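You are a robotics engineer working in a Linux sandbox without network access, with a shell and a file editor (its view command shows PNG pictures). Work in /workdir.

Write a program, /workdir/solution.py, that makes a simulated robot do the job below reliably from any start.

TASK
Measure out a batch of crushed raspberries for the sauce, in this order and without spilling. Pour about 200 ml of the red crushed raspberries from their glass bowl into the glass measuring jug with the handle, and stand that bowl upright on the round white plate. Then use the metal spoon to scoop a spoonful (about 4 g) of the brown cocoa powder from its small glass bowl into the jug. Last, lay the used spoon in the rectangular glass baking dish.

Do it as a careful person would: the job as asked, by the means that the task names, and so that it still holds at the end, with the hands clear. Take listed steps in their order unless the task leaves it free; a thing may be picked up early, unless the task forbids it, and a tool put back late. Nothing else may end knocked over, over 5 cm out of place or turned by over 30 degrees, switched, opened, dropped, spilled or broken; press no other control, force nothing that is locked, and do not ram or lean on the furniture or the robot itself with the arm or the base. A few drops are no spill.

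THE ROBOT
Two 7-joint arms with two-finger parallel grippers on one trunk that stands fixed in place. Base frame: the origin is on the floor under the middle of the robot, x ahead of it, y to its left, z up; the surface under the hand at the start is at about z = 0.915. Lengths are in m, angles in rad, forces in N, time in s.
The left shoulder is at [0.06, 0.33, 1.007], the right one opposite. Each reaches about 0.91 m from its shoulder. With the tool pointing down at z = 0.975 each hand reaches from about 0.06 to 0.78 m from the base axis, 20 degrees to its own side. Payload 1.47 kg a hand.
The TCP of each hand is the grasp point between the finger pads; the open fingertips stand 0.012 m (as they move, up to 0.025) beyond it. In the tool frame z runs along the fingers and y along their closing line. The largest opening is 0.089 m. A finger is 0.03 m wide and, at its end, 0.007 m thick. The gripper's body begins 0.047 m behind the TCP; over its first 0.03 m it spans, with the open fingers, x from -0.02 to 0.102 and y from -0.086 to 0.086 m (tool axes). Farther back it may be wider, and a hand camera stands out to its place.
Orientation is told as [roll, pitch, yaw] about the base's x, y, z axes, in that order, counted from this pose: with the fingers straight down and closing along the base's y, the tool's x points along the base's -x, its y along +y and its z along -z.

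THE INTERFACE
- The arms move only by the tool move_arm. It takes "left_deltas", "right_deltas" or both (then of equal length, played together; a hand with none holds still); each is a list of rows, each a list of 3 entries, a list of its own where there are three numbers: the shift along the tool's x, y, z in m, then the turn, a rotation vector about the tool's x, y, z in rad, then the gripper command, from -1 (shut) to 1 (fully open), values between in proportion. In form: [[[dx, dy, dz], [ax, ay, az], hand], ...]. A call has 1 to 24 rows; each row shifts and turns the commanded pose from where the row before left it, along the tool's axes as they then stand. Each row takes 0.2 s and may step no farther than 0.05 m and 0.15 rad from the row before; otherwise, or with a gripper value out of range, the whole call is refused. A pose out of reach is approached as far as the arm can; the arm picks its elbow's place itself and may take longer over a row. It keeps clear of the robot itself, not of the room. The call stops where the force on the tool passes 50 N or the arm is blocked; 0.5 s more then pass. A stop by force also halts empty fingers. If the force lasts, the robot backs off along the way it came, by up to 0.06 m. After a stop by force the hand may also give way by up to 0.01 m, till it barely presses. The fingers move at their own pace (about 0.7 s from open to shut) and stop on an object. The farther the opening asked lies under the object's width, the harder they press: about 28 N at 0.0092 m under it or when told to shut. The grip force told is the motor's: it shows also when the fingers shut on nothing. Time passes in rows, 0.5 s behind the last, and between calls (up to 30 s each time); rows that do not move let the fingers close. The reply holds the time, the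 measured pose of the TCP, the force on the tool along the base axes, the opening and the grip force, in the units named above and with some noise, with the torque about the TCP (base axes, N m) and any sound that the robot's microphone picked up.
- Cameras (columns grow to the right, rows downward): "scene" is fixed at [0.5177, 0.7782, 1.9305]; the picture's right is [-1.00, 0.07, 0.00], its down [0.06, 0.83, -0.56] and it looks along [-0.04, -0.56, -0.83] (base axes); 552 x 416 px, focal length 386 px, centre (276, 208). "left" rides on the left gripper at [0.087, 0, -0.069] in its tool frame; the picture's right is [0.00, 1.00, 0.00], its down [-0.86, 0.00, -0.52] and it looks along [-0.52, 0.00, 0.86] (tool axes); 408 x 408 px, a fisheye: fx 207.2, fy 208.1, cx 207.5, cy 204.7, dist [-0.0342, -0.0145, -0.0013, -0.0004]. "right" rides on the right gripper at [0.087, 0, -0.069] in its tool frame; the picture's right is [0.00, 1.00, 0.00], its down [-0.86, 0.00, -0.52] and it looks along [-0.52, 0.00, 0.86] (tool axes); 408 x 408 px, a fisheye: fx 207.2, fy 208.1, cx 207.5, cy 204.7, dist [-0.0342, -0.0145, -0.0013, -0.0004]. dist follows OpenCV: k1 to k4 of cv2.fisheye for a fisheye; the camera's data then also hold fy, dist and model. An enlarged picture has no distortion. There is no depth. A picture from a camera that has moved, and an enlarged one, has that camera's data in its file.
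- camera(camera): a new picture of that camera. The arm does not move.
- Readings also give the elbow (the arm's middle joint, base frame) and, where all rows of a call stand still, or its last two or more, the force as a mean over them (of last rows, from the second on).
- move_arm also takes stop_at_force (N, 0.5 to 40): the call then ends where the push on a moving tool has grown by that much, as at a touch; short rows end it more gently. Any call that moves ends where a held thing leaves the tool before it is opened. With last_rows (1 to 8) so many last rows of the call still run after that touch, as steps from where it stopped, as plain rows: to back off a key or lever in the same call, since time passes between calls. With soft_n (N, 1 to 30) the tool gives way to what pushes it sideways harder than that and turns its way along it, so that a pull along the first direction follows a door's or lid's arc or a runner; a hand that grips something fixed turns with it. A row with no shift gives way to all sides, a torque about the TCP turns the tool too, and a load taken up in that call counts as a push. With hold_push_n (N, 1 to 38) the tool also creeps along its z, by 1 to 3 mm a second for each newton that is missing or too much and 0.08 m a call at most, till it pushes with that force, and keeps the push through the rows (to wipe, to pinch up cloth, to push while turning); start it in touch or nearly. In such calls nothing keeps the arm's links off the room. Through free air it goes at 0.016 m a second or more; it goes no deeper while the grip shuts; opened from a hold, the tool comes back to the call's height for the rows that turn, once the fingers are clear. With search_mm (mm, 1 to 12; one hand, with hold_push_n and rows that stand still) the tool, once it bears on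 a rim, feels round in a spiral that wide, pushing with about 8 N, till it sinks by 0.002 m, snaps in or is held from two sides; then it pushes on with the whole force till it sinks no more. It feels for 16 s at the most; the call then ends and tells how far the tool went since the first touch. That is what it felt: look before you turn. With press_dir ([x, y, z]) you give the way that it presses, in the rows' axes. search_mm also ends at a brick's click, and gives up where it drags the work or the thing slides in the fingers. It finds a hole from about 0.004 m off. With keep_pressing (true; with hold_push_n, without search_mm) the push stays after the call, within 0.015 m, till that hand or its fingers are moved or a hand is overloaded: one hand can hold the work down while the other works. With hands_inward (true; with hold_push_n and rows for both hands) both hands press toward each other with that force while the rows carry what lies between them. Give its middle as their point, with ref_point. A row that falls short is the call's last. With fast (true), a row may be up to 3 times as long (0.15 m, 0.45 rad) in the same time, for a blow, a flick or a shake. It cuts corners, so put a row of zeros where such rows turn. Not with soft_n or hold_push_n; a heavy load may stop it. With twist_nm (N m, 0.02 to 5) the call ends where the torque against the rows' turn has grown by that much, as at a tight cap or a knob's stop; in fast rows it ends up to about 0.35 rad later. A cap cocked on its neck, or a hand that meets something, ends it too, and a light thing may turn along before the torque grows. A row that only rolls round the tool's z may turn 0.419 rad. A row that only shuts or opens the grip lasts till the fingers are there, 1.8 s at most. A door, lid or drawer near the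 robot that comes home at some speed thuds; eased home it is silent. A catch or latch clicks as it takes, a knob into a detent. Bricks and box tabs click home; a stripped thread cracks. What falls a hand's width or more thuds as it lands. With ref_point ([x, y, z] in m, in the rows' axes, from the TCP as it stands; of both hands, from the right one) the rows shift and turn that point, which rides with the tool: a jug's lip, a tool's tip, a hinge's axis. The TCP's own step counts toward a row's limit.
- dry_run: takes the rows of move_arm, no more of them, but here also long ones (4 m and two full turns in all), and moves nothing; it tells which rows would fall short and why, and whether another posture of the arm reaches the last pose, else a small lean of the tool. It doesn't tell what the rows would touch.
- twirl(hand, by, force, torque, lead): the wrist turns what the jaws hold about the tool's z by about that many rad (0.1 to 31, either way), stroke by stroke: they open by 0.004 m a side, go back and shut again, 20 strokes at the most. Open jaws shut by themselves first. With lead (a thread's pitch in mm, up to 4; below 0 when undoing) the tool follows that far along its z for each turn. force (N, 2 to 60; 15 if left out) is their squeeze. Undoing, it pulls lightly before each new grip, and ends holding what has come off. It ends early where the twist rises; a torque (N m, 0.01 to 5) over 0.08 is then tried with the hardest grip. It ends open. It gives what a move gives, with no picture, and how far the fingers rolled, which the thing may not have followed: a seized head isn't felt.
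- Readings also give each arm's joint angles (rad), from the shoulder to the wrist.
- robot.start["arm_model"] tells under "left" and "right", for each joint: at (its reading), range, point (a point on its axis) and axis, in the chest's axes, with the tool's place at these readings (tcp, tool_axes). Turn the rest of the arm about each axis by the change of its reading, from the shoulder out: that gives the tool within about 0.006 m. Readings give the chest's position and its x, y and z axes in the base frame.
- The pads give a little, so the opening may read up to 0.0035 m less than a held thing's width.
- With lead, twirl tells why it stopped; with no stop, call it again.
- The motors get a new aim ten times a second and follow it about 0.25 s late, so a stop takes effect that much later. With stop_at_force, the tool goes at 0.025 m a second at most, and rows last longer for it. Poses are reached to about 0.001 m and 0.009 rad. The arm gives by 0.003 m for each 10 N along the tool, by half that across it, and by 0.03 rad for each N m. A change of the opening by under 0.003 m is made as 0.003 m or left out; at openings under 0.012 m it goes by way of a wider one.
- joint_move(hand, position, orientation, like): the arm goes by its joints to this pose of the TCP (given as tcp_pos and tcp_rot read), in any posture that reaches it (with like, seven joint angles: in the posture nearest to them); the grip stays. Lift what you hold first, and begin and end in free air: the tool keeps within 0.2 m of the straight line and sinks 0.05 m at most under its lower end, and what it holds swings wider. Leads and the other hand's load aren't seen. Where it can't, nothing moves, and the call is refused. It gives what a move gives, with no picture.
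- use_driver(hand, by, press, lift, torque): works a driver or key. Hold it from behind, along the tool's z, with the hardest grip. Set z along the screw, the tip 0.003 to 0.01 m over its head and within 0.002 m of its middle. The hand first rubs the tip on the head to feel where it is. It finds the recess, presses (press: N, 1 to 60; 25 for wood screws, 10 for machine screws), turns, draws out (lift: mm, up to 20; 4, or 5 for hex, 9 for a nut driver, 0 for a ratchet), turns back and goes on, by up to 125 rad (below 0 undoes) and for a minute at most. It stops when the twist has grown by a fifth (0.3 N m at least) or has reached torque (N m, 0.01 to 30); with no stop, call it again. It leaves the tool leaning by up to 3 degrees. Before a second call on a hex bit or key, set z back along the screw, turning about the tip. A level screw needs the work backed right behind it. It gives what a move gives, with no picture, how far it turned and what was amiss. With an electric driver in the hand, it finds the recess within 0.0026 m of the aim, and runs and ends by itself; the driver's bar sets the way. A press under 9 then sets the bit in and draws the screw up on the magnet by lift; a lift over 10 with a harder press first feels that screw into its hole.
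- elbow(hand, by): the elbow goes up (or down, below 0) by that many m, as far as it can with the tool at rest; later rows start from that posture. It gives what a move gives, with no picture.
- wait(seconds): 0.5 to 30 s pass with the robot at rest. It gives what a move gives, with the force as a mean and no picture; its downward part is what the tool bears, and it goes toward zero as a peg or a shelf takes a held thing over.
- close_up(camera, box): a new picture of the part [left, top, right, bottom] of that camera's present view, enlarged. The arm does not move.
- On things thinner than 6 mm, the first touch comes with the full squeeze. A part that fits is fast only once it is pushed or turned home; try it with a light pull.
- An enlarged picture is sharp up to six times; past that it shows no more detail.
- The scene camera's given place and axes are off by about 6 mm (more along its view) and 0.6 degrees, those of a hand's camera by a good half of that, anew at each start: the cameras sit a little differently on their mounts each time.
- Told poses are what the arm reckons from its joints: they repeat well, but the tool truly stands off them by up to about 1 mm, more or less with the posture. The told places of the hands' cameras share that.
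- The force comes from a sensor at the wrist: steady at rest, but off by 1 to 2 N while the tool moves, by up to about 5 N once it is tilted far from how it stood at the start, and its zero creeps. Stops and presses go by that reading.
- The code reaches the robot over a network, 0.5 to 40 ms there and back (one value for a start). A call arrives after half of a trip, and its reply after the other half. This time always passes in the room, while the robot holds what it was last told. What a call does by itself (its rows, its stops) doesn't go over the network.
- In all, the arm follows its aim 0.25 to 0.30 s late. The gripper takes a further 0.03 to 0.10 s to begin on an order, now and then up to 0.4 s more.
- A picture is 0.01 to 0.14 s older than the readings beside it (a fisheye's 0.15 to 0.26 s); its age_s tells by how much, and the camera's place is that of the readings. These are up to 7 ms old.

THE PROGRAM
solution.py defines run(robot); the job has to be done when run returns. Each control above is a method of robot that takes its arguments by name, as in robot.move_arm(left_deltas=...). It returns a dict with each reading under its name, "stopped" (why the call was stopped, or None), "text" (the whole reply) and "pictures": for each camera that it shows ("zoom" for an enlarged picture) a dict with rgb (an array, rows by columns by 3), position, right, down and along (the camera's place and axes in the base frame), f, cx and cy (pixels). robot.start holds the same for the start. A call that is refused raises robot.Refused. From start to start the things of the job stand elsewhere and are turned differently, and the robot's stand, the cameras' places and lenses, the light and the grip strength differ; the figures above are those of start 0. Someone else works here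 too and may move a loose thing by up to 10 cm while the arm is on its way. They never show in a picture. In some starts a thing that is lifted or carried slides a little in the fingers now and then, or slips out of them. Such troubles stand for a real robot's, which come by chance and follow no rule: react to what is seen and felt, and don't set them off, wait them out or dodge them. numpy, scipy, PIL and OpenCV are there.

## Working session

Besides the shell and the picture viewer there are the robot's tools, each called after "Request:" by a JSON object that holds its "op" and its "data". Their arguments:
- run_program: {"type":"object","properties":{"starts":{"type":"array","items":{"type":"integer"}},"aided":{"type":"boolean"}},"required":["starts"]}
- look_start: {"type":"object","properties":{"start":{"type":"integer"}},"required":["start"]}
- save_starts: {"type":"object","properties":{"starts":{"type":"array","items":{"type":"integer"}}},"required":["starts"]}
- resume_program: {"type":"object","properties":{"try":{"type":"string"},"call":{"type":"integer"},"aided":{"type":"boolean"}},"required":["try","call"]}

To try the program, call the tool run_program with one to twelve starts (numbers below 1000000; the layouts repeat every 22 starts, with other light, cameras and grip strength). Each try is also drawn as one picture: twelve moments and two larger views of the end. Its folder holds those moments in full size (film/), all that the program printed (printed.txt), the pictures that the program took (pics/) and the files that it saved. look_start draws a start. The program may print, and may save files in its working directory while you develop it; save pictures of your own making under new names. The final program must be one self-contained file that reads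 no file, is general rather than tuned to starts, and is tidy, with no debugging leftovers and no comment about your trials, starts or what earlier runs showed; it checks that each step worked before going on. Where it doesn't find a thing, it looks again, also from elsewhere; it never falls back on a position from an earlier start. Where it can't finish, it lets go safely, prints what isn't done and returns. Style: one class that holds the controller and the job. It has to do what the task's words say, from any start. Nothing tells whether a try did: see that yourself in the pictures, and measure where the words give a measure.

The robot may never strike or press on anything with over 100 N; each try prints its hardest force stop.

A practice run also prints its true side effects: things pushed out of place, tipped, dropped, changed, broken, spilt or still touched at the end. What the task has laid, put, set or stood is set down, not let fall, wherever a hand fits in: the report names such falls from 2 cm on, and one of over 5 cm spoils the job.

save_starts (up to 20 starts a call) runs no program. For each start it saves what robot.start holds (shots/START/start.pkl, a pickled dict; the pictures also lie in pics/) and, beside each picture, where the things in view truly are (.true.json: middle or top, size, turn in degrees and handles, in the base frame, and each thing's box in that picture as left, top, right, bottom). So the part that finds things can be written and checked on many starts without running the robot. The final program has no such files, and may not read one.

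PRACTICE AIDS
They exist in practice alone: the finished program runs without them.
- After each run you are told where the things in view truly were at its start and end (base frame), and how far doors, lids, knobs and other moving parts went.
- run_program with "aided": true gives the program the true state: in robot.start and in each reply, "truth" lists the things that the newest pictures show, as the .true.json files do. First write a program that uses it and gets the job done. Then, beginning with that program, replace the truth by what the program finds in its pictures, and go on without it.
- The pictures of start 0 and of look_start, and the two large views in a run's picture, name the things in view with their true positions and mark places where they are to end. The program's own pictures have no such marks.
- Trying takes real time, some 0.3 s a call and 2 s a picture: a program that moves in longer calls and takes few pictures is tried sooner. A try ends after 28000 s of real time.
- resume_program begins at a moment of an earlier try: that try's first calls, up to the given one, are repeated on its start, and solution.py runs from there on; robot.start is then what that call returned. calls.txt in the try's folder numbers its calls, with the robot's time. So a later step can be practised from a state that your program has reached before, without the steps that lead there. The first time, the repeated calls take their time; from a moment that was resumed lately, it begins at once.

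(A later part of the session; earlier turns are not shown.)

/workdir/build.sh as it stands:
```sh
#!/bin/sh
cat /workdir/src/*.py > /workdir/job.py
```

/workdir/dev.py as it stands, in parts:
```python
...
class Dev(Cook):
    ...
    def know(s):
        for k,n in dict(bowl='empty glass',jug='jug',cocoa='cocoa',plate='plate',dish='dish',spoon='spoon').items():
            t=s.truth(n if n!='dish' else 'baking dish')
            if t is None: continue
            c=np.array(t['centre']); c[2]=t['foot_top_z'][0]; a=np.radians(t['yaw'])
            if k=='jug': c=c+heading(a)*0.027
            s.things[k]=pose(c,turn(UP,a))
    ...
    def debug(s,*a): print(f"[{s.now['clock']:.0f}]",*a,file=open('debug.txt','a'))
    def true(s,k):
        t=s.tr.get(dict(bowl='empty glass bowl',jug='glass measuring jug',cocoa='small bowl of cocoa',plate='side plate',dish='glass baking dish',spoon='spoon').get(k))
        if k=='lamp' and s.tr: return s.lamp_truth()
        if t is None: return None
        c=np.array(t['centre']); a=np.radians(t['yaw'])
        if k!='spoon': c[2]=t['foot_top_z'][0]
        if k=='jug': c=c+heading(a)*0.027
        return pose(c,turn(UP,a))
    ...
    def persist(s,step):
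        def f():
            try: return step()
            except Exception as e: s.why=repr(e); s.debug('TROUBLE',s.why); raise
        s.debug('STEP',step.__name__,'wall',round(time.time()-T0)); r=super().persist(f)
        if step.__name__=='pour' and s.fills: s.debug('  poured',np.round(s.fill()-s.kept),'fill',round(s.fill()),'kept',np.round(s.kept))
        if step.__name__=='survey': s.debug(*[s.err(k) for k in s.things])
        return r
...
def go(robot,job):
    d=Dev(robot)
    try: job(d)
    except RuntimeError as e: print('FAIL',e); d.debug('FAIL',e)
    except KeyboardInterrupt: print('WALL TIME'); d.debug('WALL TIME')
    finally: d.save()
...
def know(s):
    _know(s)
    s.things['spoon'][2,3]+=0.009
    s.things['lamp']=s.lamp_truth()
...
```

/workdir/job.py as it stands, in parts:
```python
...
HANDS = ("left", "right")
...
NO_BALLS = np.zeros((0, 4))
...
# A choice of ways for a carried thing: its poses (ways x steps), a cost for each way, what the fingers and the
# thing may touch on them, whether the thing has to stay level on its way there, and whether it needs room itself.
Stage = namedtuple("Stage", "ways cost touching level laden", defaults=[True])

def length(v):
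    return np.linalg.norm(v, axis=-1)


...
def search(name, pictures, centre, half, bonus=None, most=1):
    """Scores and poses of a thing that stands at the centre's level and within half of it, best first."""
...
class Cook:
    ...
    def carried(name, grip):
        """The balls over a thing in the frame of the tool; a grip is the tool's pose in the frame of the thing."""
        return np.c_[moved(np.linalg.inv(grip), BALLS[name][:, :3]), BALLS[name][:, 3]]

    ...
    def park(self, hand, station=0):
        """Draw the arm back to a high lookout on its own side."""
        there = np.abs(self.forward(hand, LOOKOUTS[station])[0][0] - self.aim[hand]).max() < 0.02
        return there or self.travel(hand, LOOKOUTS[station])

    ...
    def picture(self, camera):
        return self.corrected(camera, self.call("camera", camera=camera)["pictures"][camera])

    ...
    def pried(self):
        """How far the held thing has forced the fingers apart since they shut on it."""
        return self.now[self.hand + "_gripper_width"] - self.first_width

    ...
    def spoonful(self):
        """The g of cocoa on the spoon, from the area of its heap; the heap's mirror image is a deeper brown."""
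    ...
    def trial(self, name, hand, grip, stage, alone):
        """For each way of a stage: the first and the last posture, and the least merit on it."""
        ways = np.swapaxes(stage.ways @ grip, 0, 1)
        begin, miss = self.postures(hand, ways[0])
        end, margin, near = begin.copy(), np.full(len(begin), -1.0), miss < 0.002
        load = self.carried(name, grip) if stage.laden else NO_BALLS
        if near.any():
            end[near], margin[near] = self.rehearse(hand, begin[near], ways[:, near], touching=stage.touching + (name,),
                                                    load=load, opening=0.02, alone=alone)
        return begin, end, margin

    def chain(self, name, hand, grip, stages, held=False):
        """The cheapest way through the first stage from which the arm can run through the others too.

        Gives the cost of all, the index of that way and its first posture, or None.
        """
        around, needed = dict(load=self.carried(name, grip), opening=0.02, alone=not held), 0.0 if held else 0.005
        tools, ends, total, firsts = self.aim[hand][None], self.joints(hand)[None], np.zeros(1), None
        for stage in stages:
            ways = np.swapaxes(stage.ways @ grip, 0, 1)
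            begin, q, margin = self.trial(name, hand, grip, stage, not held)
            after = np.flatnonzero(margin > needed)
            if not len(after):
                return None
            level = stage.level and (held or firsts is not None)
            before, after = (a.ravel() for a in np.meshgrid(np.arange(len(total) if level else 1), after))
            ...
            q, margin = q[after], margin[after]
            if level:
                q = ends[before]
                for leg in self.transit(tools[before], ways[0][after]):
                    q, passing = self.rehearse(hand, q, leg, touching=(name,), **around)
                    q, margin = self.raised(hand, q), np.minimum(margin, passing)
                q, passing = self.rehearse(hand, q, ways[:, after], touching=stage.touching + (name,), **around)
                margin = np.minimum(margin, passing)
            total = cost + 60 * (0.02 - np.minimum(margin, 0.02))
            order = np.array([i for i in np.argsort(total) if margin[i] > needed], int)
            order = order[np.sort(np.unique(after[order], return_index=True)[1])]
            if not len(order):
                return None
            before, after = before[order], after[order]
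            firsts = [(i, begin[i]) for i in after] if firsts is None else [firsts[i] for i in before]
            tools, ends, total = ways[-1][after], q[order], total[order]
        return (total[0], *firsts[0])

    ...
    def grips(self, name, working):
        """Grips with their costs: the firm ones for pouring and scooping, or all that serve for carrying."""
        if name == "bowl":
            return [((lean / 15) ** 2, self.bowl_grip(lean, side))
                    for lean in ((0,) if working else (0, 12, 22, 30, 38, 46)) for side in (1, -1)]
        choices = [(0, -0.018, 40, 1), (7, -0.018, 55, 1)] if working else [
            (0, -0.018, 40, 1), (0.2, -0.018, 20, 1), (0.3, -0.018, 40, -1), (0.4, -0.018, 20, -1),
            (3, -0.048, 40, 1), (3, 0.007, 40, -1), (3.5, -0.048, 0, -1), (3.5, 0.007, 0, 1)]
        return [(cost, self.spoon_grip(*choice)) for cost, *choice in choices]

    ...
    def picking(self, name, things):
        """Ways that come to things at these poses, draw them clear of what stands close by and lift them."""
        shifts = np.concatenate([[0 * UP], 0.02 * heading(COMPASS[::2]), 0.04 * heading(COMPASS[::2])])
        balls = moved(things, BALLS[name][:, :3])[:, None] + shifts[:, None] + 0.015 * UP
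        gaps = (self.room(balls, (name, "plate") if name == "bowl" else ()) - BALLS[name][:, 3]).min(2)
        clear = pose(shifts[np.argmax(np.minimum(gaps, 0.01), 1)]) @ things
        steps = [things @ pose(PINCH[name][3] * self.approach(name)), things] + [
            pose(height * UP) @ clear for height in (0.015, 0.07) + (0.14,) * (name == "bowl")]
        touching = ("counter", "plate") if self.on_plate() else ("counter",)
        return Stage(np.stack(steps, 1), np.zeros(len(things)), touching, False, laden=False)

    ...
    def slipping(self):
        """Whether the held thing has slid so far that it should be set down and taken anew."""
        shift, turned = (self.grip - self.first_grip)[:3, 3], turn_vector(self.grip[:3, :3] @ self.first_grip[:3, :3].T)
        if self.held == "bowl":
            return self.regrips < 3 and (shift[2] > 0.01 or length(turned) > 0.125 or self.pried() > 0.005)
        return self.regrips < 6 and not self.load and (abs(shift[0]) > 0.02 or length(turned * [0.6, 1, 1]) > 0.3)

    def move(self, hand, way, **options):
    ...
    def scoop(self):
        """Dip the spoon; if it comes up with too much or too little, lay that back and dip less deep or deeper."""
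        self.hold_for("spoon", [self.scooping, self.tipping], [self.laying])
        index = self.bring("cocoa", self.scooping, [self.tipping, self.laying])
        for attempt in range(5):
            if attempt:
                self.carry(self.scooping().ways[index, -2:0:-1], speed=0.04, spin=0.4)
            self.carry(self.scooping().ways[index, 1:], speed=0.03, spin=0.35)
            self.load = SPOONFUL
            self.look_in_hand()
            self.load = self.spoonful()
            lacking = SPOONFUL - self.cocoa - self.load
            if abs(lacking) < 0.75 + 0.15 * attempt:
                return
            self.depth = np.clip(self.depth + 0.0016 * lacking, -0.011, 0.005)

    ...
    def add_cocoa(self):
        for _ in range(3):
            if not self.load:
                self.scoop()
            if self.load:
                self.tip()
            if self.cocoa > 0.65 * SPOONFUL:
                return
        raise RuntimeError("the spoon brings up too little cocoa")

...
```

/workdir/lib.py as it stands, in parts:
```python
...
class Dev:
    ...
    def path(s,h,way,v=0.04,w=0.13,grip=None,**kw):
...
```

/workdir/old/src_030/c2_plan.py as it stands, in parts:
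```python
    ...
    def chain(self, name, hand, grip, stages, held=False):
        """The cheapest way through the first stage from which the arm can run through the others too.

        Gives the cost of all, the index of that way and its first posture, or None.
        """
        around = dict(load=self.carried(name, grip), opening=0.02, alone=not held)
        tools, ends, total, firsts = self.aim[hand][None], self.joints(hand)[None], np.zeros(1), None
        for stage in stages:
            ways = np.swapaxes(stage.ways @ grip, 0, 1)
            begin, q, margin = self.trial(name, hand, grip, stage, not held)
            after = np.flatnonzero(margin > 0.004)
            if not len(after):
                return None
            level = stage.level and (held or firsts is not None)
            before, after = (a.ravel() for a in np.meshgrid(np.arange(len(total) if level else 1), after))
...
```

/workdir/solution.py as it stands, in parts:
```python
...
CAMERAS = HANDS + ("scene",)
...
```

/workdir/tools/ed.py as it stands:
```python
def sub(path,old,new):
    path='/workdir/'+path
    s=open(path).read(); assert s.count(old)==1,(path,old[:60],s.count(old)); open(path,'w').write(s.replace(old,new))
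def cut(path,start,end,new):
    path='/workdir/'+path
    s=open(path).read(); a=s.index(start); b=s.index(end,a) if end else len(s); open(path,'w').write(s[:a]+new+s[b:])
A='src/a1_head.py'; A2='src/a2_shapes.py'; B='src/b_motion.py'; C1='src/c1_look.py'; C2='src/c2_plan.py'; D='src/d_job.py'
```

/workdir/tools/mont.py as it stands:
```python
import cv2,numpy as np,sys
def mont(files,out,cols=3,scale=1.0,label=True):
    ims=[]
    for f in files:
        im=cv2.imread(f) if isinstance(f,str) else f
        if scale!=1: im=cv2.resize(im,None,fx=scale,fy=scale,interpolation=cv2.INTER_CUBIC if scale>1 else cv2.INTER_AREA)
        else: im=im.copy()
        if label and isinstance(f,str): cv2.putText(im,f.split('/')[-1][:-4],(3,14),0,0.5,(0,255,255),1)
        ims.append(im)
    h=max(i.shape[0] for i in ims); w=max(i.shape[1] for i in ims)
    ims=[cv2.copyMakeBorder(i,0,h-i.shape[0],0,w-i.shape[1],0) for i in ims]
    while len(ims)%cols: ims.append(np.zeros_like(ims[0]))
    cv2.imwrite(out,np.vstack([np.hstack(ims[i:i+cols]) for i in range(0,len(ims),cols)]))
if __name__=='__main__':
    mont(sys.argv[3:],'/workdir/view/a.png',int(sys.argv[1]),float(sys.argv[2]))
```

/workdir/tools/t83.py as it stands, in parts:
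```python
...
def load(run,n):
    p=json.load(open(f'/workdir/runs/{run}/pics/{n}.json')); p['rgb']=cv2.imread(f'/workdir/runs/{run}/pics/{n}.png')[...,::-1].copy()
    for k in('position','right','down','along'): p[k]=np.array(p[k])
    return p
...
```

View /workdir/view/a.png

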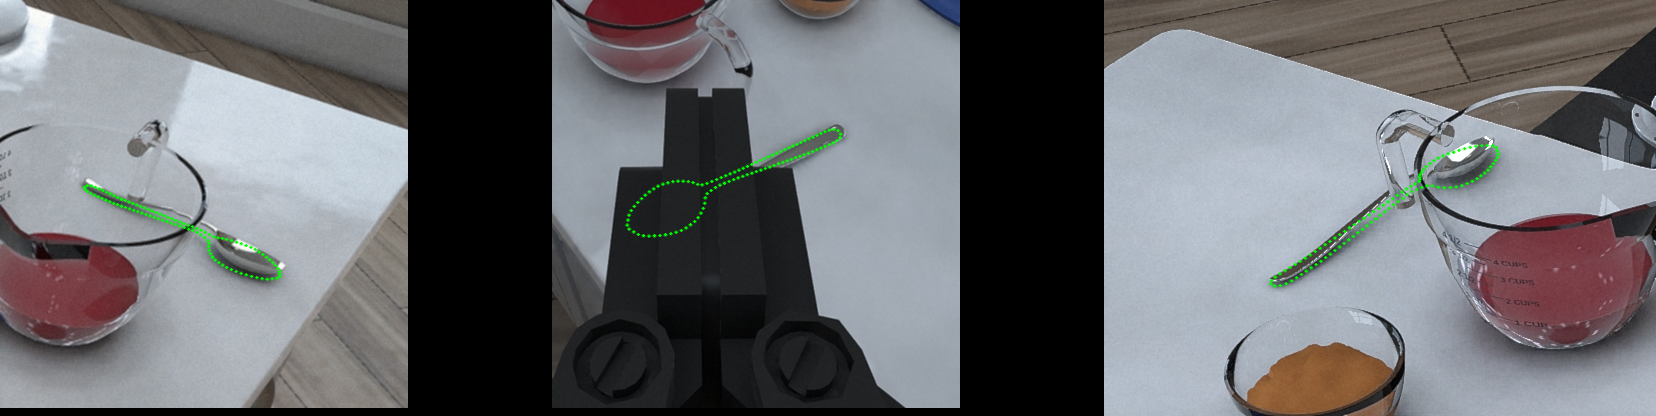

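```bash
cd /workdir/tools; python3 - <<'E'
from ed import *
sub(C2,'''            (3, -0.048, 40, 1), (3, 0.007, 40, -1), (3.5, -0.048, 0, -1), (3.5, 0.007, 0, 1)]
''','''            (3, -0.048, 40, 1), (3, 0.007, 40, -1), (3.5, -0.048, 0, -1), (3.5, 0.007, 0, 1),
            (4, 0.007, 55, -1), (4, 0.02, 40, -1), (5, -0.075, 0, -1)]
''')
sub(C2,'''        around, needed = dict(load=self.carried(name, grip), opening=0.02, alone=not held), 0.0 if held else 0.005
''','''        around = dict(load=self.carried(name, grip), opening=0.02, alone=not held)
''')
sub(C2,'''            ways = np.swapaxes(stage.ways @ grip, 0, 1)
            begin, q, margin = self.trial(name, hand, grip, stage, not held)
''','''            ways, needed = np.swapaxes(stage.ways @ grip, 0, 1), -0.004 if stage.picks else 0.0 if held else 0.005
            begin, q, margin = self.trial(name, hand, grip, stage, not held)
''')
sub(C2,'''            total = cost + 60 * (0.02 - np.minimum(margin, 0.02))
''','''            total = cost + 60 * (0.02 - np.minimum(margin, 0.02)) + stage.picks * (margin < 0.005) * (80 - 2000 * margin)
''')
sub(C2,'''        load = self.carried(name, grip) if stage.laden else NO_BALLS
''','''        load = NO_BALLS if stage.picks else self.carried(name, grip)
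''')
sub(C2,'''touching, False, laden=False)''','''touching, False, picks=True)''')
sub(A,'''# thing may touch on them, whether the thing has to stay level on its way there, and whether it needs room itself.
Stage = namedtuple("Stage", "ways cost touching level laden", defaults=[True])''','''# thing may touch on them, whether the thing has to stay level on its way there, and whether they pick it up,
# for which the thing needs no room itself and the hand may squeeze in as a last resort.
Stage = namedtuple("Stage", "ways cost touching level picks", defaults=[False])''')
E
cd ..; ./build.sh; grep -n "laden" job.py tools/sim.py dev.py; cd tools; time python3 sim.py 0 1 2 3 4 5 6 7 8 9 10 11 12 13 14 15 16 17 18 19 20 | cut -c1-150; cat ../old/spoon_dev.py
```

```text
0 bL sR sL tip0 []  calls 80 clock 144 shorts 0 twist 1.2 cpu 14
1 bL sR sR tip0 []  calls 77 clock 141 shorts 0 twist 0.9 cpu 8
2 bL sR tip1 []  calls 58 clock 105 shorts 0 twist 1.3 cpu 8
3 bL sR sR tip0 sL []  calls 100 clock 166 shorts 0 twist 1.1 cpu 16
4 bL sR sL tip0 []  calls 79 clock 146 shorts 0 twist 1.0 cpu 14
5 bR sR tip0 []  calls 64 clock 124 shorts 0 twist 1.2 cpu 6
6 bR bR sR sR tip0 []  calls 100 clock 180 shorts 0 twist 1.0 cpu 11
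7 bR bL sR sR tip1 []  calls 101 clock 182 shorts 0 twist 1.0 cpu 15
8 bR sR tip0 []  calls 61 clock 120 shorts 0 twist 1.0 cpu 6
9 bL sR tip0 []  calls 60 clock 111 shorts 0 twist 1.3 cpu 5
10 bR sR sR tip0 []  calls 80 clock 144 shorts 0 twist 0.9 cpu 9
11 bR bR sR sR tip0 []  calls 102 clock 186 shorts 0 twist 1.1 cpu 12
12 bL sR tip0 []  calls 58 clock 106 shorts 0 twist 1.6 cpu 8
13 bL sR sR tip0 []  calls 78 clock 146 shorts 0 twist 1.1 cpu 10
14 bR bL sR tip0 []  calls 81 clock 144 shorts 0 twist 1.0 cpu 10
15 bL sR sL tip0 []  calls 79 clock 145 shorts 0 twist 1.1 cpu 14
16 bL bL sR sL tip2 []  calls 100 clock 177 shorts 0 twist 1.2 cpu 17
17 bR sR sR tip0 []  calls 84 clock 149 shorts 0 twist 0.9 cpu 9
18 bL sR tip0 []  calls 64 clock 115 shorts 0 twist 1.2 cpu 7
19 bR bL sR tip0 []  calls 82 clock 146 shorts 0 twist 1.2 cpu 10
20 bR sR tip0 []  calls 62 clock 119 shorts 0 twist 0.8 cpu 7
import sys; sys.path.insert(0,'/workdir')
from dev import *
def run(robot): go(robot,job)
def job(d):
    d.know()
    for h in HANDS: d.park(h,1); d.views.append(d.picture(h))
    for h in HANDS: d.park(h)
    d.know(); d.doubt['scene']=0.004
    d.look_round=lambda: None
    print(d.persist(d.scoop),d.load)
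real	3m38.216s
user	3m36.479s
sys	0m1.843s
```

```bash
cd /workdir; cat > old/resume_dev.py <<'E'
import sys; sys.path.insert(0,'/workdir')
from dev import *
def job(d):
    d.keep=lambda tag: False
    for step in (d.survey,d.add_cocoa,d.lay_spoon,d.let_go): print(step.__name__,d.persist(step))
def run(robot):
    rows=[[[0,0,0],[0,0,0],1]]*6
    robot.start.update(robot.move_arm(left_deltas=rows,right_deltas=rows)); robot.start['pictures']={}
    go(robot,job)
E
cp old/resume_dev.py solution.py
```

```text
(no output)
```

Request:
{"op": "resume_program", "data": {"try": "051_start1067", "call": 186, "aided": true}}

```text
start 1067: the program crashed; ended at 969 s after 677 calls; force stops 0; side effects: none; picture: runs/052_start1067/film.png
truly, at the start (base frame, m): empty glass bowl middle [0.582, 0.059, 0.955], turned -106.0 degrees; glass measuring jug middle [0.53, -0.177, 0.972], turned 90.0 degrees; side plate middle [0.905, -0.021, 0.925], turned 143.0 degrees; spoon middle [0.591, -0.357, 0.924], turned 173.0 degrees; small bowl of cocoa middle [0.689, -0.204, 0.94], turned -73.0 degrees; glass baking dish middle [0.588, 0.409, 0.941], turned 97.0 degrees
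truly, at the end (base frame, m): empty glass bowl middle [0.888, -0.029, 0.961], turned -81.0 degrees; glass measuring jug middle [0.53, -0.177, 0.972], turned 90.0 degrees; side plate middle [0.905, -0.021, 0.925], turned 142.0 degrees; spoon middle [0.504, -0.311, 0.924], turned 170.0 degrees; small bowl of cocoa middle [0.689, -0.204, 0.94], turned -73.0 degrees; glass baking dish middle [0.588, 0.409, 0.941], turned 97.0 degrees
truly, parts that move: baking drawer slides from 0 (shut) to 390 (open) mm: 0 at the start, 0 to 0 on the way, 0 at the end; bowl drawer slides from 0 (shut) to 390 (open) mm: 0 at the start, 0 to 0 on the way, 0 at the end
survey not found: plate
Traceback (most recent call last):
  File "solution.py", line 9, in run
    go(robot,job)
    ~~^^^^^^^^^^^
  File "/workdir/dev.py", line 133, in go
    try: job(d)
         ~~~^^^
  File "solution.py", line 5, in job
    for step in (d.survey,d.add_cocoa,d.lay_spoon,d.let_go): print(step.__name__,d.persist(step))
                                                                                 ~~~~~~~~~^^^^^^
  File "/workdir/dev.py", line 85, in persist
    s.debug('STEP',step.__name__,'wall',round(time.time()-T0)); r=super().persist(f)
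                                                                  ~~~~~~~~~~~~~~~^^^
  File "/workdir/job.py", line 1514, in persist
    return step()
  File "/workdir/dev.py", line 83, in f
    try: return step()
                ~~~~^^
  File "/workdir/job.py", line 1468, in add_cocoa
    self.scoop()
    ~~~~~~~~~~^^
  File "/workdir/job.py", line 1435, in scoop
    self.hold_for("spoon", [self.scooping, self.tipping], [self.laying])
    ~~~~~~~~~~~~~^^^^^^^^^^^^^^^^^^^^^^^^^^^^^^^^^^^^^^^^^^^^^^^^^^^^^^^
  File "/workdir/job.py", line 1368, in hold_for
    lifting, best = self.lifting(name), (np.inf,)
                    ~~~~~~~~~~~~^^^^^^
  File "/workdir/job.py", line 1122, in lifting
    return self.picking(name, pose(thing[:3, 3]) @ spun(UP, COMPASS) if name == "bowl" else thing[None])
           ~~~~~~~~~~~~^^^^^^^^^^^^^^^^^^^^^^^^^^^^^^^^^^^^^^^^^^^^^^^^^^^^^^^^^^^^^^^^^^^^^^^^^^^^^^^^^
  File "/workdir/job.py", line 1117, in picking
    touching = ("counter", "plate") if self.on_plate() else ("counter",)
                                       ~~~~~~~~~~~~~^^
  File "/workdir/job.py", line 990, in on_plate
    return "bowl" in self.things and length((self.things["bowl"] - self.things["plate"])[:2, 3]) < 0.045
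                                                                   ~~~~~~~~~~~^^^^^^^^^
KeyError: 'plate'
```

```bash
cd /workdir; cut -c1-200 runs/052_start1067/debug.txt | grep -v STOP | head -70
```

```text
[247] STEP survey wall 2216
[292]   examine bowl 0.025 2.66 bowl:[1, 2, -6] shift 6.0
[292]   examine cocoa 0.025 2.83 cocoa:[-3, 0, 0] shift 3.0
[292]   examine plate 0.025 0.26 plate:[-419, -461, 0] shift 8.0
[292]   examine plate 0.025 0.14 plate:[216, -463, 0] shift 23.0
[292]   examine plate 0.025 0.37 plate:[-339, 545, 0] shift 10.0
[292]   examine plate 0.025 0.48 plate:[-318, 377, 0] shift 11.0
[292]   examine jug 0.025 2.59 jug:[-2, -1, 0]y-0 shift 2.0
[292]   examine lamp 0.025 1.99 lamp:[4, -3, 0]y8 shift 4.0
[292]   examine dish 0.025 1.33 dish:[-7, -1, 0]y1 shift 6.0
[292]   examine dish 0.025 0.54 dish:[447, -757, 0]y-8 shift 19.0
[292]   examine spoon 0.025 0.4 spoon:[0, 1, 0]y1 shift 1.0
[316]   examine plate 0.025 0.26 plate:[-420, -461, 0] shift 6.0
[316]   examine plate 0.025 0.34 plate:[208, -483, 0] shift 2.0
[316]   examine spoon 0.025 1.25 spoon:[-2, 0, 0]y3 shift 1.0
[344]   examine plate 0.025 0.12 plate:[-422, -476, 0] shift 10.0
[344]   examine plate 0.025 0.5 plate:[-340, 541, 0] shift 4.0
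[344]   examine plate 0.025 0.07 plate:[206, -487, 0] shift 7.0
[344]   examine plate 0.025 0.56 plate:[-322, 382, 0] shift 10.0
[358]   examine plate 0.025 0.17 plate:[-437, -491, 0] shift 26.0
[358]   examine plate 0.025 0.42 plate:[-340, 529, 0] shift 6.0
[358]   examine plate 0.025 0.36 plate:[-319, 374, 0] shift 4.0
[358]   examine plate 0.025 0.36 plate:[-315, 325, 0] shift 7.0
[380] TROUBLE RuntimeError('not found: plate')
[380] RECOVER RuntimeError('not found: plate')
[425]   examine plate 0.025 0.25 plate:[-419, -461, 0] shift 9.0
[425]   examine plate 0.025 0.15 plate:[212, -473, 0] shift 9.0
[425]   examine plate 0.025 0.18 plate:[209, 305, 0] shift 8.0
[425]   examine plate 0.025 0.46 plate:[-331, 484, 0] shift 10.0
[437]   examine plate 0.025 0.26 plate:[-420, -462, 0] shift 8.0
[437]   examine plate 0.025 0.33 plate:[208, -483, 0] shift 2.0
[461]   examine plate 0.025 0.12 plate:[-421, -474, 0] shift 9.0
[461]   examine plate 0.025 0.51 plate:[-340, 541, 0] shift 10.0
[461]   examine plate 0.025 0.07 plate:[206, -487, 0] shift 6.0
[461]   examine plate 0.025 0.57 plate:[-334, 482, 0] shift 2.0
[465]   travel left True [ 0.78  0.03 -0.09 -0.07 -0.4   0.49  0.35]
[475]   examine plate 0.025 0.2 plate:[-437, -491, 0] shift 10.0
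[475]   examine plate 0.025 0.41 plate:[-341, 529, 0] shift 3.0
[475]   examine plate 0.025 0.41 plate:[-314, 320, 0] shift 2.0
[475]   examine plate 0.025 0.32 plate:[-335, 480, 0] shift 1.0
[498] TROUBLE RuntimeError('not found: plate')
[498] RECOVER RuntimeError('not found: plate')
[544]   examine plate 0.025 0.25 plate:[-419, -465, 0] shift 7.0
[544]   examine plate 0.025 0.15 plate:[212, -472, 0] shift 10.0
[544]   examine plate 0.025 0.2 plate:[208, 302, 0] shift 8.0
[544]   examine plate 0.025 0.35 plate:[-336, 528, 0] shift 7.0
[555]   examine plate 0.025 0.25 plate:[-419, -464, 0] shift 7.0
[555]   examine plate 0.025 0.33 plate:[210, -484, 0] shift 3.0
[576]   examine plate 0.025 0.11 plate:[-418, -477, 0] shift 11.0
[576]   examine plate 0.025 0.52 plate:[-340, 541, 0] shift 9.0
[576]   examine plate 0.025 0.08 plate:[205, -487, 0] shift 7.0
[576]   examine plate 0.025 0.56 plate:[-321, 375, 0] shift 9.0
[580]   travel left True [ 0.73  0.03 -0.09 -0.06 -0.38  0.46  0.34]
[591]   examine plate 0.025 0.18 plate:[-437, -491, 0] shift 22.0
[591]   examine plate 0.025 0.39 plate:[-340, 530, 0] shift 3.0
[591]   examine plate 0.025 0.34 plate:[-321, 374, 0] shift 8.0
[591]   examine plate 0.025 0.31 plate:[-335, 481, 0] shift 1.0
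[615] TROUBLE RuntimeError('not found: plate')
[615] RECOVER RuntimeError('not found: plate')
[658]   examine plate 0.025 0.25 plate:[-418, -465, 0] shift 8.0
[658]   examine plate 0.025 0.14 plate:[217, -463, 0] shift 23.0
[658]   examine plate 0.025 0.19 plate:[202, 302, 0] shift 3.0
[658]   examine plate 0.025 0.37 plate:[-337, 544, 0] shift 14.0
[670]   examine plate 0.025 0.26 plate:[-420, -464, 0] shift 6.0
[670]   examine plate 0.025 0.32 plate:[208, -483, 0] shift 3.0
[693]   examine plate 0.025 0.11 plate:[-423, -473, 0] shift 7.0
[693]   examine plate 0.025 0.51 plate:[-340, 541, 0] shift 6.0
[693]   examine plate 0.025 0.07 plate:[206, -487, 0] shift 7.0
[697]   travel left True [ 0.84  0.03 -0.1  -0.08 -0.42  0.53  0.37]
[708]   examine plate 0.025 0.16 plate:[-437, -491, 0] shift 25.0
```

```bash
cd /workdir; cat > old/resume_dev.py <<'E'
import sys; sys.path.insert(0,'/workdir')
from dev import *
def job(d):
    d.keep=lambda tag: False; d.WALL=1500
    for k in ('plate','bowl'): d.things[k]=d.true(k)
    for step in (d.survey,d.add_cocoa,d.lay_spoon,d.let_go):
        r=d.persist(step); print(step.__name__,r)
        if r: break
def run(robot):
    rows=[[[0,0,0],[0,0,0],1]]*6
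    robot.start.update(robot.move_arm(left_deltas=rows,right_deltas=rows)); robot.start['pictures']={c:robot.camera(camera=c)['pictures'][c] for c in CAMERAS}
    robot.start['truth']=robot.camera(camera='scene')['truth']
    go(robot,job)
E
cp old/resume_dev.py solution.py
```

```text
(no output)
```

Request:
{"op": "resume_program", "data": {"try": "051_start1067", "call": 186, "aided": true}}

```text
start 1067: the program ran to its end; ended at 602 s after 236 calls; force stops 0; side effects: dessert spoon is still touched; picture: runs/053_start1067/film.png
truly, at the start (base frame, m): empty glass bowl middle [0.582, 0.059, 0.955], turned -106.0 degrees; glass measuring jug middle [0.53, -0.177, 0.972], turned 90.0 degrees; side plate middle [0.905, -0.021, 0.925], turned 143.0 degrees; spoon middle [0.591, -0.357, 0.924], turned 173.0 degrees; small bowl of cocoa middle [0.689, -0.204, 0.94], turned -73.0 degrees; glass baking dish middle [0.588, 0.409, 0.941], turned 97.0 degrees
truly, at the end (base frame, m): empty glass bowl middle [0.888, -0.029, 0.961], turned -81.0 degrees; glass measuring jug middle [0.53, -0.177, 0.972], turned 90.0 degrees; side plate middle [0.905, -0.021, 0.925], turned 142.0 degrees; spoon middle [0.576, -0.27, 1.056], turned 33.0 degrees; small bowl of cocoa middle [0.683, -0.222, 0.94], turned -88.0 degrees; glass baking dish middle [0.588, 0.409, 0.941], turned 97.0 degrees; dish cloth middle [0.873, -0.288, 0.918], its own corners [[0.984, -0.402, 0.92], [0.989, -0.185, 0.918], [0.769, -0.178, 0.918], [0.764, -0.396, 0.918]], 100% lying open; rechargeable work lamp middle [0.825, -0.514, 1.146], turned 90.0 degrees
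truly, parts that move: baking drawer slides from 0 (shut) to 390 (open) mm: 0 at the start, 0 to 0 on the way, 0 at the end; bowl drawer slides from 0 (shut) to 390 (open) mm: 0 at the start, 0 to 0 on the way, 0 at the end; work lamp button slides from 0 (shut) to 2 (open) mm: -0 at the start, -0 to -0 on the way, -0 at the end
survey None
WALL TIME
```

```bash
cd /workdir; cut -c1-170 runs/053_start1067/debug.txt | grep -E "STEP|pick|TROUBLE|put|spoonful|END|FAIL|WALL" | head -40
```

```text
[247] STEP survey wall 16
[327] STEP add_cocoa wall 347
[327] pick spoon left tool z [-0.64  0.   -0.77] x [-0.77  0.    0.64] yaw 173.0
[350]   picked spoon 0.0072 21.0 err=[-2.4 -1.6  1. ] tilt est 0.0 true 18
[359] put spoon [0.5807 0.0758 0.924 ] 120.0
[371]   put done spoon:[0, -1, 0]y2
[371] pick spoon right tool z [ 0.64  0.   -0.77] x [0.77 0.   0.64] yaw 103.0
[389]   picked spoon 0.0089 20.8 err=[-1.3  1.4 -0. ] tilt est 0.0 true 13
[403]   spoonful 0.0 depth -0.002 cocoa 0.0
[418]   spoonful 0.0 depth 0.0044 cocoa 0.0
[434]   spoonful 0.0 depth 0.005 cocoa 0.0
[449]   spoonful 0.0 depth 0.005 cocoa 0.0
[465]   spoonful 0.0 depth 0.005 cocoa 0.0
[468] put spoon [ 0.6384 -0.3684  0.924 ] 30.0
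[480]   put done spoon:[0, 2, 0]y-1
[480] pick spoon right tool z [ 0.64  0.   -0.77] x [0.77 0.   0.64] yaw 12.0
[495]   picked spoon 0.0089 21.2 err=[ 1.8  2.2 -0. ] tilt est 0.0 true 10
[508]   spoonful 7.54 depth 0.005 cocoa 0.0
[523]   spoonful 6.63 depth -0.0007 cocoa 0.0
[538]   spoonful 5.25 depth -0.0049 cocoa 0.0
[553]   spoonful 0.03 depth -0.0069 cocoa 0.0
[568]   spoonful 0.0 depth -0.0005 cocoa 0.0
[584]   spoonful 0.17 depth 0.005 cocoa 0.0
[590] TROUBLE RuntimeError('the arm fell short')
[599] TROUBLE RuntimeError('the spoon could not be brought to the jug')
[602] WALL TIME
[602] END wall 1502 cpu 33
```

```bash
cd /workdir; sed -n '/^\[371\] pick spoon/,$p' runs/053_start1067/debug.txt | cut -c1-175
```

```text
[371] pick spoon right tool z [ 0.64  0.   -0.77] x [0.77 0.   0.64] yaw 103.0
[380]   confirm spoon True spoon:[-2, 1, 0]y1
[381]   confirm spoon True spoon:[0, 2, 0]y1
[385]    STOP move_arm stopped in row 5 (right hand): the force on the tool changed by as much as was asked; the commanded pose now lies on the row's lin
[389]   picked spoon 0.0089 20.8 err=[-1.3  1.4 -0. ] tilt est 0.0 true 13
[389] bring cocoa
[389]   in hand spoon err=[-1.4  0.9 -0.4] tilt est 15.1 true 13 turned [15. -0.  2.] slid [ 0. -6. -1.] w 0.0089
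[393]   confirm cocoa True cocoa:[0, -1, 0]
[393]   in hand spoon err=[1.8 0.5 0.4] tilt est 45.4 true 45 turned [27. -2.  4.] slid [ 1. -9. -2.] w 0.0084
[393]   way 3
[403]   in hand spoon err=[ 2.   7.6 -6.8] tilt est 8.7 true 60 turned [ 27. -12.   2.] slid [-7. -7. -4.] w 0.0024
[403]   spoonful 0.0 depth -0.002 cocoa 0.0
[418]   in hand spoon err=[ 4.9 10.9 -4.9] tilt est 2.7 true 58 turned [27. -9.  4.] slid [-9. -9. -4.] w 0.0024
[418]   spoonful 0.0 depth 0.0044 cocoa 0.0
[434]   in hand spoon err=[ 5.5 12.  -5.6] tilt est 0.2 true 59 turned [27. -9.  4.] slid [-11.  -9.  -4.] w 0.0024
[434]   spoonful 0.0 depth 0.005 cocoa 0.0
[449]   in hand spoon err=[ 5.8 13.1 -6.7] tilt est 1.9 true 59 turned [ 27. -11.   3.] slid [-14.  -9.  -5.] w 0.0024
[449]   spoonful 0.0 depth 0.005 cocoa 0.0
[465]   in hand spoon err=[ 6.  13.1 -6.9] tilt est 0.2 true 59 turned [ 27. -10.   3.] slid [-13. -10.  -5.] w 0.0024
[465]   spoonful 0.0 depth 0.005 cocoa 0.0
[465] takers [(2.5, 'right', [0.64, 0.0, -0.77], 3)] 0.7s
[465]   spots 40 [[0.65, 0.058, 0.915, 0.096], [0.614, 0.067, 0.915, 0.083], [0.68, 0.079, 0.915, 0.079], [0.662, 0.025, 0.915, 0.077]]
[465] bring None
[465]   in hand spoon err=[ 5.8 13.  -6.9] tilt est 0.2 true 59 turned [ 27. -10.   3.] slid [-13. -10.  -5.] w 0.0024
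[468]   in hand spoon err=[12.  14.5 -6.6] tilt est 2.5 true 59 turned [ 27. -13.   3.] slid [-17. -10.  -6.] w 0.0024
[468]   way 53
[468] put spoon [ 0.6384 -0.3684  0.924 ] 30.0
[471]    STOP move_arm stopped in row 4 (right hand): the force on the tool changed by as much as was asked; the commanded pose now lies on the row's lin
[475]   confirm spoon False spoon:[15, 9, 0]y17
[475]   examine spoon 0.12 1.04 spoon:[1, 3, 0]y-0 shift 15.0
[477]   examine spoon 0.06 1.07 spoon:[0, 2, 0]y-1 shift 1.0
[480]   put done spoon:[0, 2, 0]y-1
[480] takers [(2.5, 'right', [0.64, 0.0, -0.77], 3)] 0.7s
[480] pick spoon right tool z [ 0.64  0.   -0.77] x [0.77 0.   0.64] yaw 12.0
[486]   confirm spoon True spoon:[1, 1, 0]y1
[487]   confirm spoon True spoon:[2, 0, 0]y1
[491]    STOP move_arm stopped in row 5 (right hand): the force on the tool changed by as much as was asked; the commanded pose now lies on the row's lin
[495]   picked spoon 0.0089 21.2 err=[ 1.8  2.2 -0. ] tilt est 0.0 true 10
[495] bring cocoa
[495]   in hand spoon err=[ 2.   0.9 -0.6] tilt est 11.8 true 10 turned [12.  0.  2.] slid [ 0. -4.  0.] w 0.0089
[498]   confirm cocoa True cocoa:[-3, 2, 0]
[498]   in hand spoon err=[ 0.1  0.5 -2. ] tilt est 41.9 true 43 turned [12.  0.  2.] slid [ 0. -3.  1.] w 0.0089
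[498]   way 3
[508]   in hand spoon err=[ 0.9  1.2 -1.8] tilt est 1.6 true 3 turned [12.  2.  3.] slid [ 1. -3.  1.] w 0.0089
[508]   spoonful 7.54 depth 0.005 cocoa 0.0
[523]   in hand spoon err=[ 1.6  2.5 -1.9] tilt est 2.6 true 5 turned [12. -1.  3.] slid [-1. -4.  1.] w 0.0089
[523]   spoonful 6.63 depth -0.0007 cocoa 0.0
[538]   in hand spoon err=[ 1.7  3.2 -1.7] tilt est 1.0 true 7 turned [12. -2.  3.] slid [-2. -4.  1.] w 0.0089
[538]   spoonful 5.25 depth -0.0049 cocoa 0.0
[553]   in hand spoon err=[-5.7  3.2 -2.4] tilt est 4.8 true 76 turned [12. -7.  1.] slid [ 2. -7.  2.] w 0.0029
[553]   spoonful 0.03 depth -0.0069 cocoa 0.0
[568]   in hand spoon err=[-7.1  3.1 -2.2] tilt est 2.5 true 74 turned [12. -4.  1.] slid [ 4. -7.  2.] w 0.0029
[568]   spoonful 0.0 depth -0.0005 cocoa 0.0
[568] bring cocoa
[568]   in hand spoon err=[-8.   3.  -1.5] tilt est 6.5 true 74 turned [12. -0.  2.] slid [ 7. -7.  2.] w 0.0029
[574]   confirm cocoa True cocoa:[-1, 0, 0]
[574]   in hand spoon err=[-4.3  4.4  1.9] tilt est 37.3 true 85 turned [12.  5.  2.] slid [ 6. -7.  3.] w 0.0029
[574]   way 3
[584]   in hand spoon err=[-7.2  3.1 -0.4] tilt est 6.2 true 75 turned [12. 11.  3.] slid [10. -7.  3.] w 0.0029
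[584]   spoonful 0.17 depth 0.005 cocoa 0.0
[590] TROUBLE RuntimeError('the arm fell short')
[590] RECOVER RuntimeError('the arm fell short')
[592] bring jug
[592]   in hand spoon err=[-8.   3.  -0.9] tilt est 45.7 true 85 turned [12.  8.  2.] slid [ 7. -6.  2.] w 0.0029
[593]   in hand spoon err=[-7.9  2.4 -1.4] tilt est 47.8 true 85 turned [12.  6.  2.] slid [ 6. -6.  2.] w 0.0029
[595]   in hand spoon err=[-7.6  2.2 -0.6] tilt est 45.0 true 85 turned [12.  9.  2.] slid [ 8. -6.  2.] w 0.0029
[596]   in hand spoon err=[-7.4  2.4 -1.1] tilt est 46.7 true 85 turned [12.  7.  2.] slid [ 7. -6.  2.] w 0.0029
[598]   in hand spoon err=[-7.9  1.9 -1.2] tilt est 48.7 true 85 turned [12.  5.  2.] slid [ 6. -6.  2.] w 0.0029
[599] TROUBLE RuntimeError('the spoon could not be brought to the jug')
[599] RECOVER RuntimeError('the spoon could not be brought to the jug')
[600] bring jug
[600]   in hand spoon err=[-7.9  2.2 -1.1] tilt est 46.4 true 85 turned [12.  7.  3.] slid [ 7. -7.  2.] w 0.0029
[602]   in hand spoon err=[-8.4  1.7 -3.3] tilt est 52.8 true 85 turned [12.  1.  3.] slid [ 4. -5.  2.] w 0.0029
[602] WALL TIME
[602] END wall 1502 cpu 33
```

```bash
cd /workdir/runs; python3 - <<'E'
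import glob,re,collections
rows=[]
for f in sorted(glob.glob('03[3-9]*/debug.txt')+glob.glob('05*/debug.txt')):
    L=open(f).read().split('\n'); cur=None
    for i,l in enumerate(L):
        m=re.search(r'pick spoon (\w+) tool z \[(.*?)\] x \[(.*?)\] yaw (\S+)',l)
        if m: cur=dict(run=f[:-10],hand=m[1],z=m[2].split()[0],x=m[3].split()[0],yaw=m[4],ws=[],tilt=None); continue
        m=re.search(r'picked spoon (\S+) (\S+) err=\[(.*?)\].*true (\d+)',l)
        if m and cur: cur.update(w=float(m[1]),F=float(m[2]),tilt=int(m[4]),err=m[3]); rows.append(cur)
        m=re.search(r'in hand spoon.* w (\S+)',l)
        if m and cur: cur['ws'].append(float(m[1]))
print(len(rows))
import numpy as np
g=collections.defaultdict(list)
for r in rows: g[(r['hand'],r['z'],r['x'])].append(r['tilt'])
for k,v in g.items(): print(k,len(v),sorted(v))
for r in rows:
    if r['tilt']>=8 or (r['ws'] and min(r['ws'])<r['w']-0.001): print(r['run'],r['hand'],r['z'],r['yaw'],r['w'],r['F'],r['tilt'],r['err'],min(r['ws'] or [1]))
E
```

```text
63
('left', '0.34', '0.94') 1 [4]
('left', '0.64', '0.77') 7 [0, 1, 3, 4, 5, 5, 17]
('right', '0.64', '0.77') 30 [0, 0, 0, 0, 0, 0, 0, 0, 1, 1, 1, 1, 1, 1, 1, 1, 2, 2, 3, 3, 3, 3, 3, 10, 13, 14, 14, 15, 17, 17]
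('right', '0.34', '0.94') 2 [0, 0]
('right', '-0.64', '-0.77') 7 [1, 3, 4, 5, 5, 5, 6]
('right', '-0.34', '-0.94') 3 [0, 1, 2]
('right', '0.82', '0.57') 7 [0, 0, 0, 0, 0, 1, 1]
('right', '0.', '-1.') 2 [1, 3]
('right', '0.', '1.') 2 [2, 2]
('left', '0.82', '0.57') 1 [0]
('left', '-0.64', '-0.77') 1 [18]
034_start310 right 0.64 57.0 0.0089 28.3 17 1.7 1.4 0.  0.0085
034_start313 right 0.64 -60.0 0.0085 27.8 2  2.2 -4.6 -0.  0.0075
034_start316 right 0.64 -84.0 0.0084 28.0 14  2.9 -8.8  1.  0.0084
034_start316 left 0.64 -102.0 0.0084 27.9 17 -1.3 -3.1  0.  0.0084
034_start316 right 0.64 -68.0 0.0087 28.1 17  1.2 -4.   0.  0.0084
034_start318 right 0.64 178.0 0.0088 27.6 0 -1.3 -0.7 -0.  0.0075
037_start331 right 0.64 94.0 0.0088 28.4 1 -0.6  0.9  1.  0.0072
037_start337 right 0.64 120.0 0.0087 20.9 3 -1.5  3.4  1.  0.0076
037_start343 right 0.64 -62.0 0.0087 24.0 1  0.9 -1.   1.  0.0064
037_start345 left 0.64 104.0 0.0088 27.9 0  0.6  1.2 -0.  0.0068
038_start354 right 0.64 77.0 0.0088 27.9 14 0.4 2.4 0.  0.0084
038_start360 right 0.64 -93.0 0.0083 28.8 15  1.7 -4.5  0.  0.0079
053_start1067 left -0.64 173.0 0.0072 21.0 18 -2.4 -1.6  1.  0.0024
053_start1067 right 0.64 103.0 0.0089 20.8 13 -1.3  1.4 -0.  0.0024
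053_start1067 right 0.64 12.0 0.0089 21.2 10  1.8  2.2 -0.  0.0029
```

```bash
cd /workdir/tools; python3 - <<'E'
from ed import *
sub(D,'''        return self.regrips < 6 and not self.load and (abs(shift[0]) > 0.02 or length(turned * [0.6, 1, 1]) > 0.3)
''','''        askew, on_its_side = abs(shift[0]) > 0.02 or length(turned * [0.75, 1, 1]) > 0.3, self.pried() < -0.004
        return self.regrips < 8 and (on_its_side or askew and not self.load)
''')
sub(D,'''            self.load = self.spoonful()
            lacking =''','''            self.load = self.spoonful()
            if self.slipping():
                raise RuntimeError("the spoon has slid in the fingers")
            lacking =''')
sub(D,'''            if not self.load:
                self.scoop()
''','''            if not self.load or self.slipping():
                self.scoop()
''')
E
cd ..; ./build.sh; ls runs/051_start1063/film | tr '\n' ' '; python3 - <<'E'
import glob,json,sys,cv2
sys.path.insert(0,'/workdir/tools')
from mont import mont
fs=sorted(glob.glob('/workdir/runs/051_start1063/pics/*_zoom.png'))
sel=[f for f in fs if int(f.split('/')[-1][:3])>190 and json.load(open(f[:-3]+'json'))['position'][2]<1.25]
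print(len(sel))
sel=sel[::max(1,len(sel)//32)][:40]
mont(sel,'/workdir/view/a.png',8,0.47)
E
```

```text
00_0s.png 01_35s.png 02_64s.png 03_96s.png 04_139s.png 05_192s.png 06_245s.png 07_329s.png 08_424s.png 09_493s.png 10_537s.png 11_614s.png 13
```

View /workdir/view/a.png

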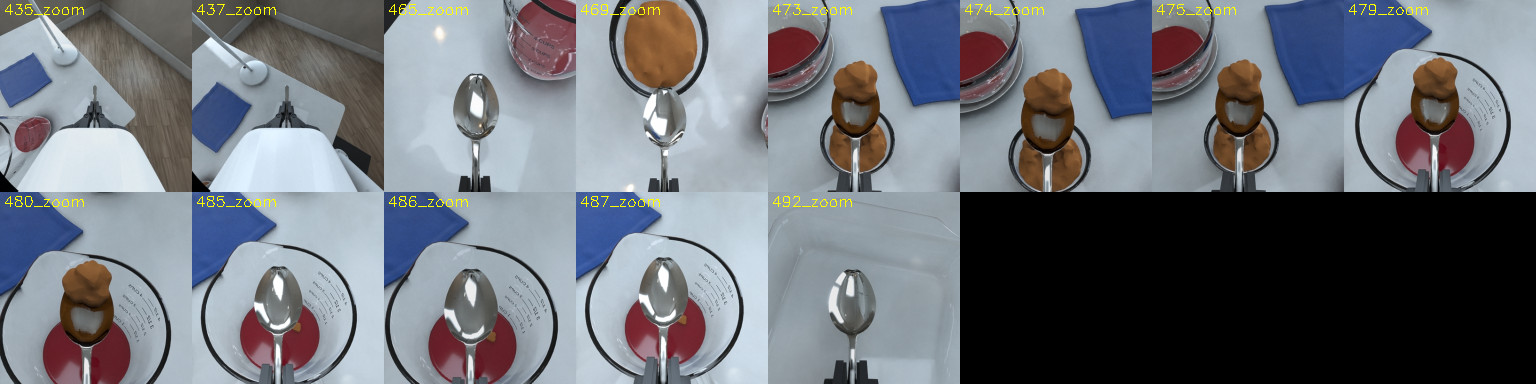

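View /workdir/runs/051_start1063/film.png

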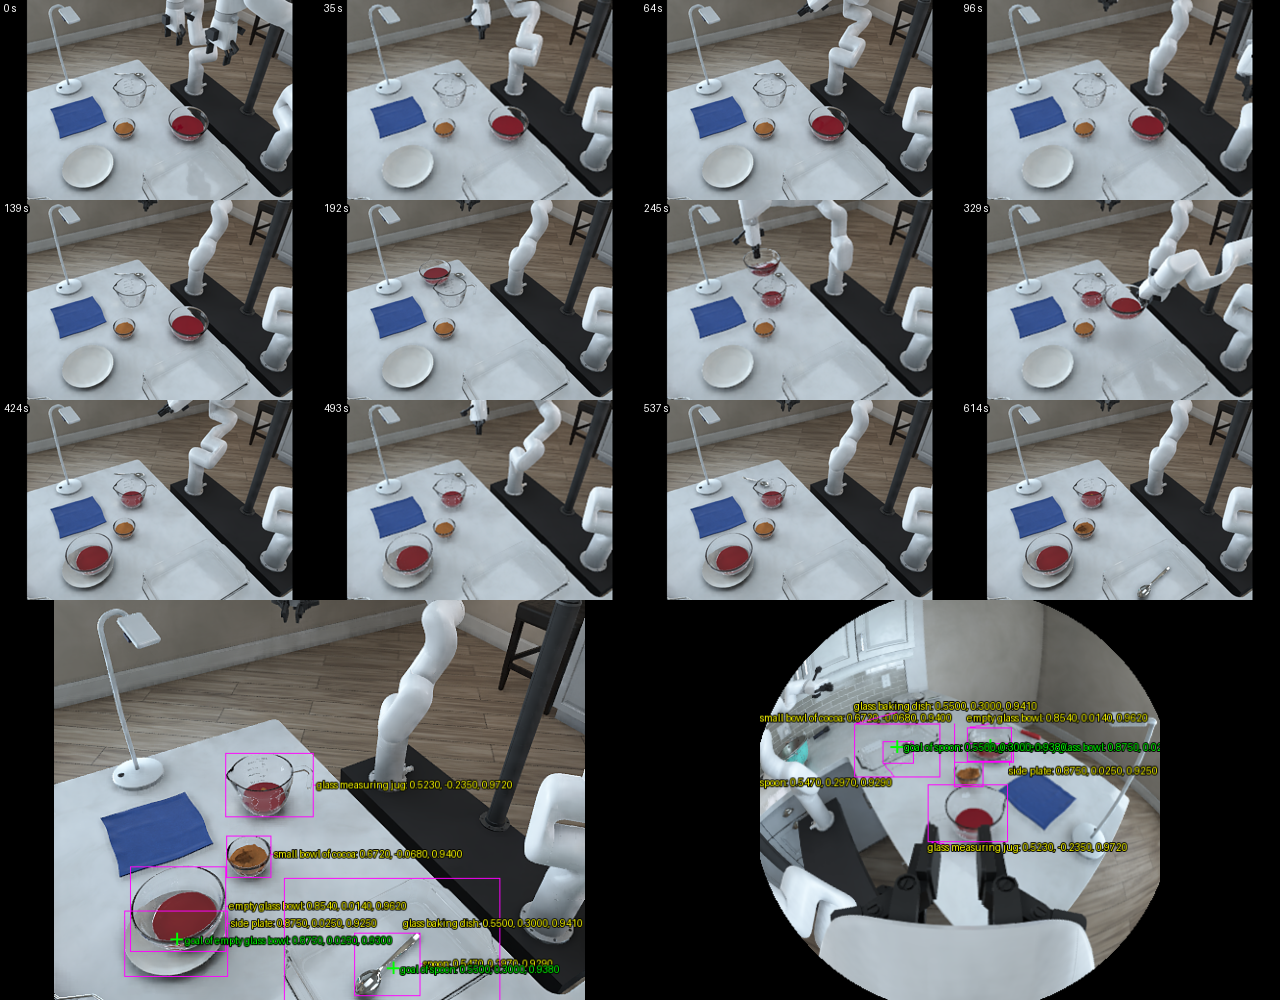

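```bash
cd /workdir; python3 - <<'E'
L=[l.split() for l in open('/workdir/runs/051_start1063/calls.txt') if l[0].isdigit()]
s=''
for l in L:
    if int(l[0])%20==0: s+=f' [{l[0]}:{float(l[1]):.0f}]'
    s+={'move_arm':'m','camera':'c','close_up':'z','wait':'W','elbow':'e'}[l[3]]
print(s)
E
```

```text
mmemcmmemcmemememcm [20:36]ememcczzzzzzzzzzzzzz [40:46]zzzzzzzzzzzzzzzzmcme [60:62]memcczzzzzzmememcmem [80:88]emcczzmmcmememccczzm [100:122]ememememezcccmmemccm [120:150]cmmmmmcmmczczccWcmmc [140:179]mmmmmcmmeccczczmmcmc [160:202]mmmmmcmmczczcmzczmmW [180:227]WWczzmWWWczzmcmmcmmm [200:259]mmcmmeccczzzmemcmcmm [220:284]mmmcWcmmcmmmmmcmeccc [240:312]zzzmemcmcmmmmmcmmccz [260:335]zcmmmmmcmccczzzmmczc [280:356]zWzczWmmmmemememcmem [300:385]emcmememcmemememcczz [320:413]zzzzzzzzzzmcmememccz [340:429]zzzzzmememcmememcczz [360:457]mmcmemmccczzmemememe [380:496]mecccmmemcmcmmmmmmzm [400:521]zmmmmmcmmeccczczmmcm [420:544]cmmmmmmzmmczmmzzzmmc [440:576]zzmmmmzzzmzczzmmmmmc [460:602]zczmmeme
```

```bash
cd /workdir; cat > solution.py <<'E'
import sys; sys.path.insert(0,'/workdir')
from dev import *
def run(robot): go(robot,job)
def job(d):
    d.keep=lambda tag: False; d.WALL=1500
    d.know()
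    for h in HANDS: d.park(h,1); d.views.append(d.picture(h))
    for h in HANDS: d.park(h)
    d.know(); d.doubt['scene']=0.004
    for step in (d.add_cocoa,d.lay_spoon):
        r=d.persist(step); print(step.__name__,r,round(float(d.cocoa),1))
        if r: break
E
```

```text
(no output)
```

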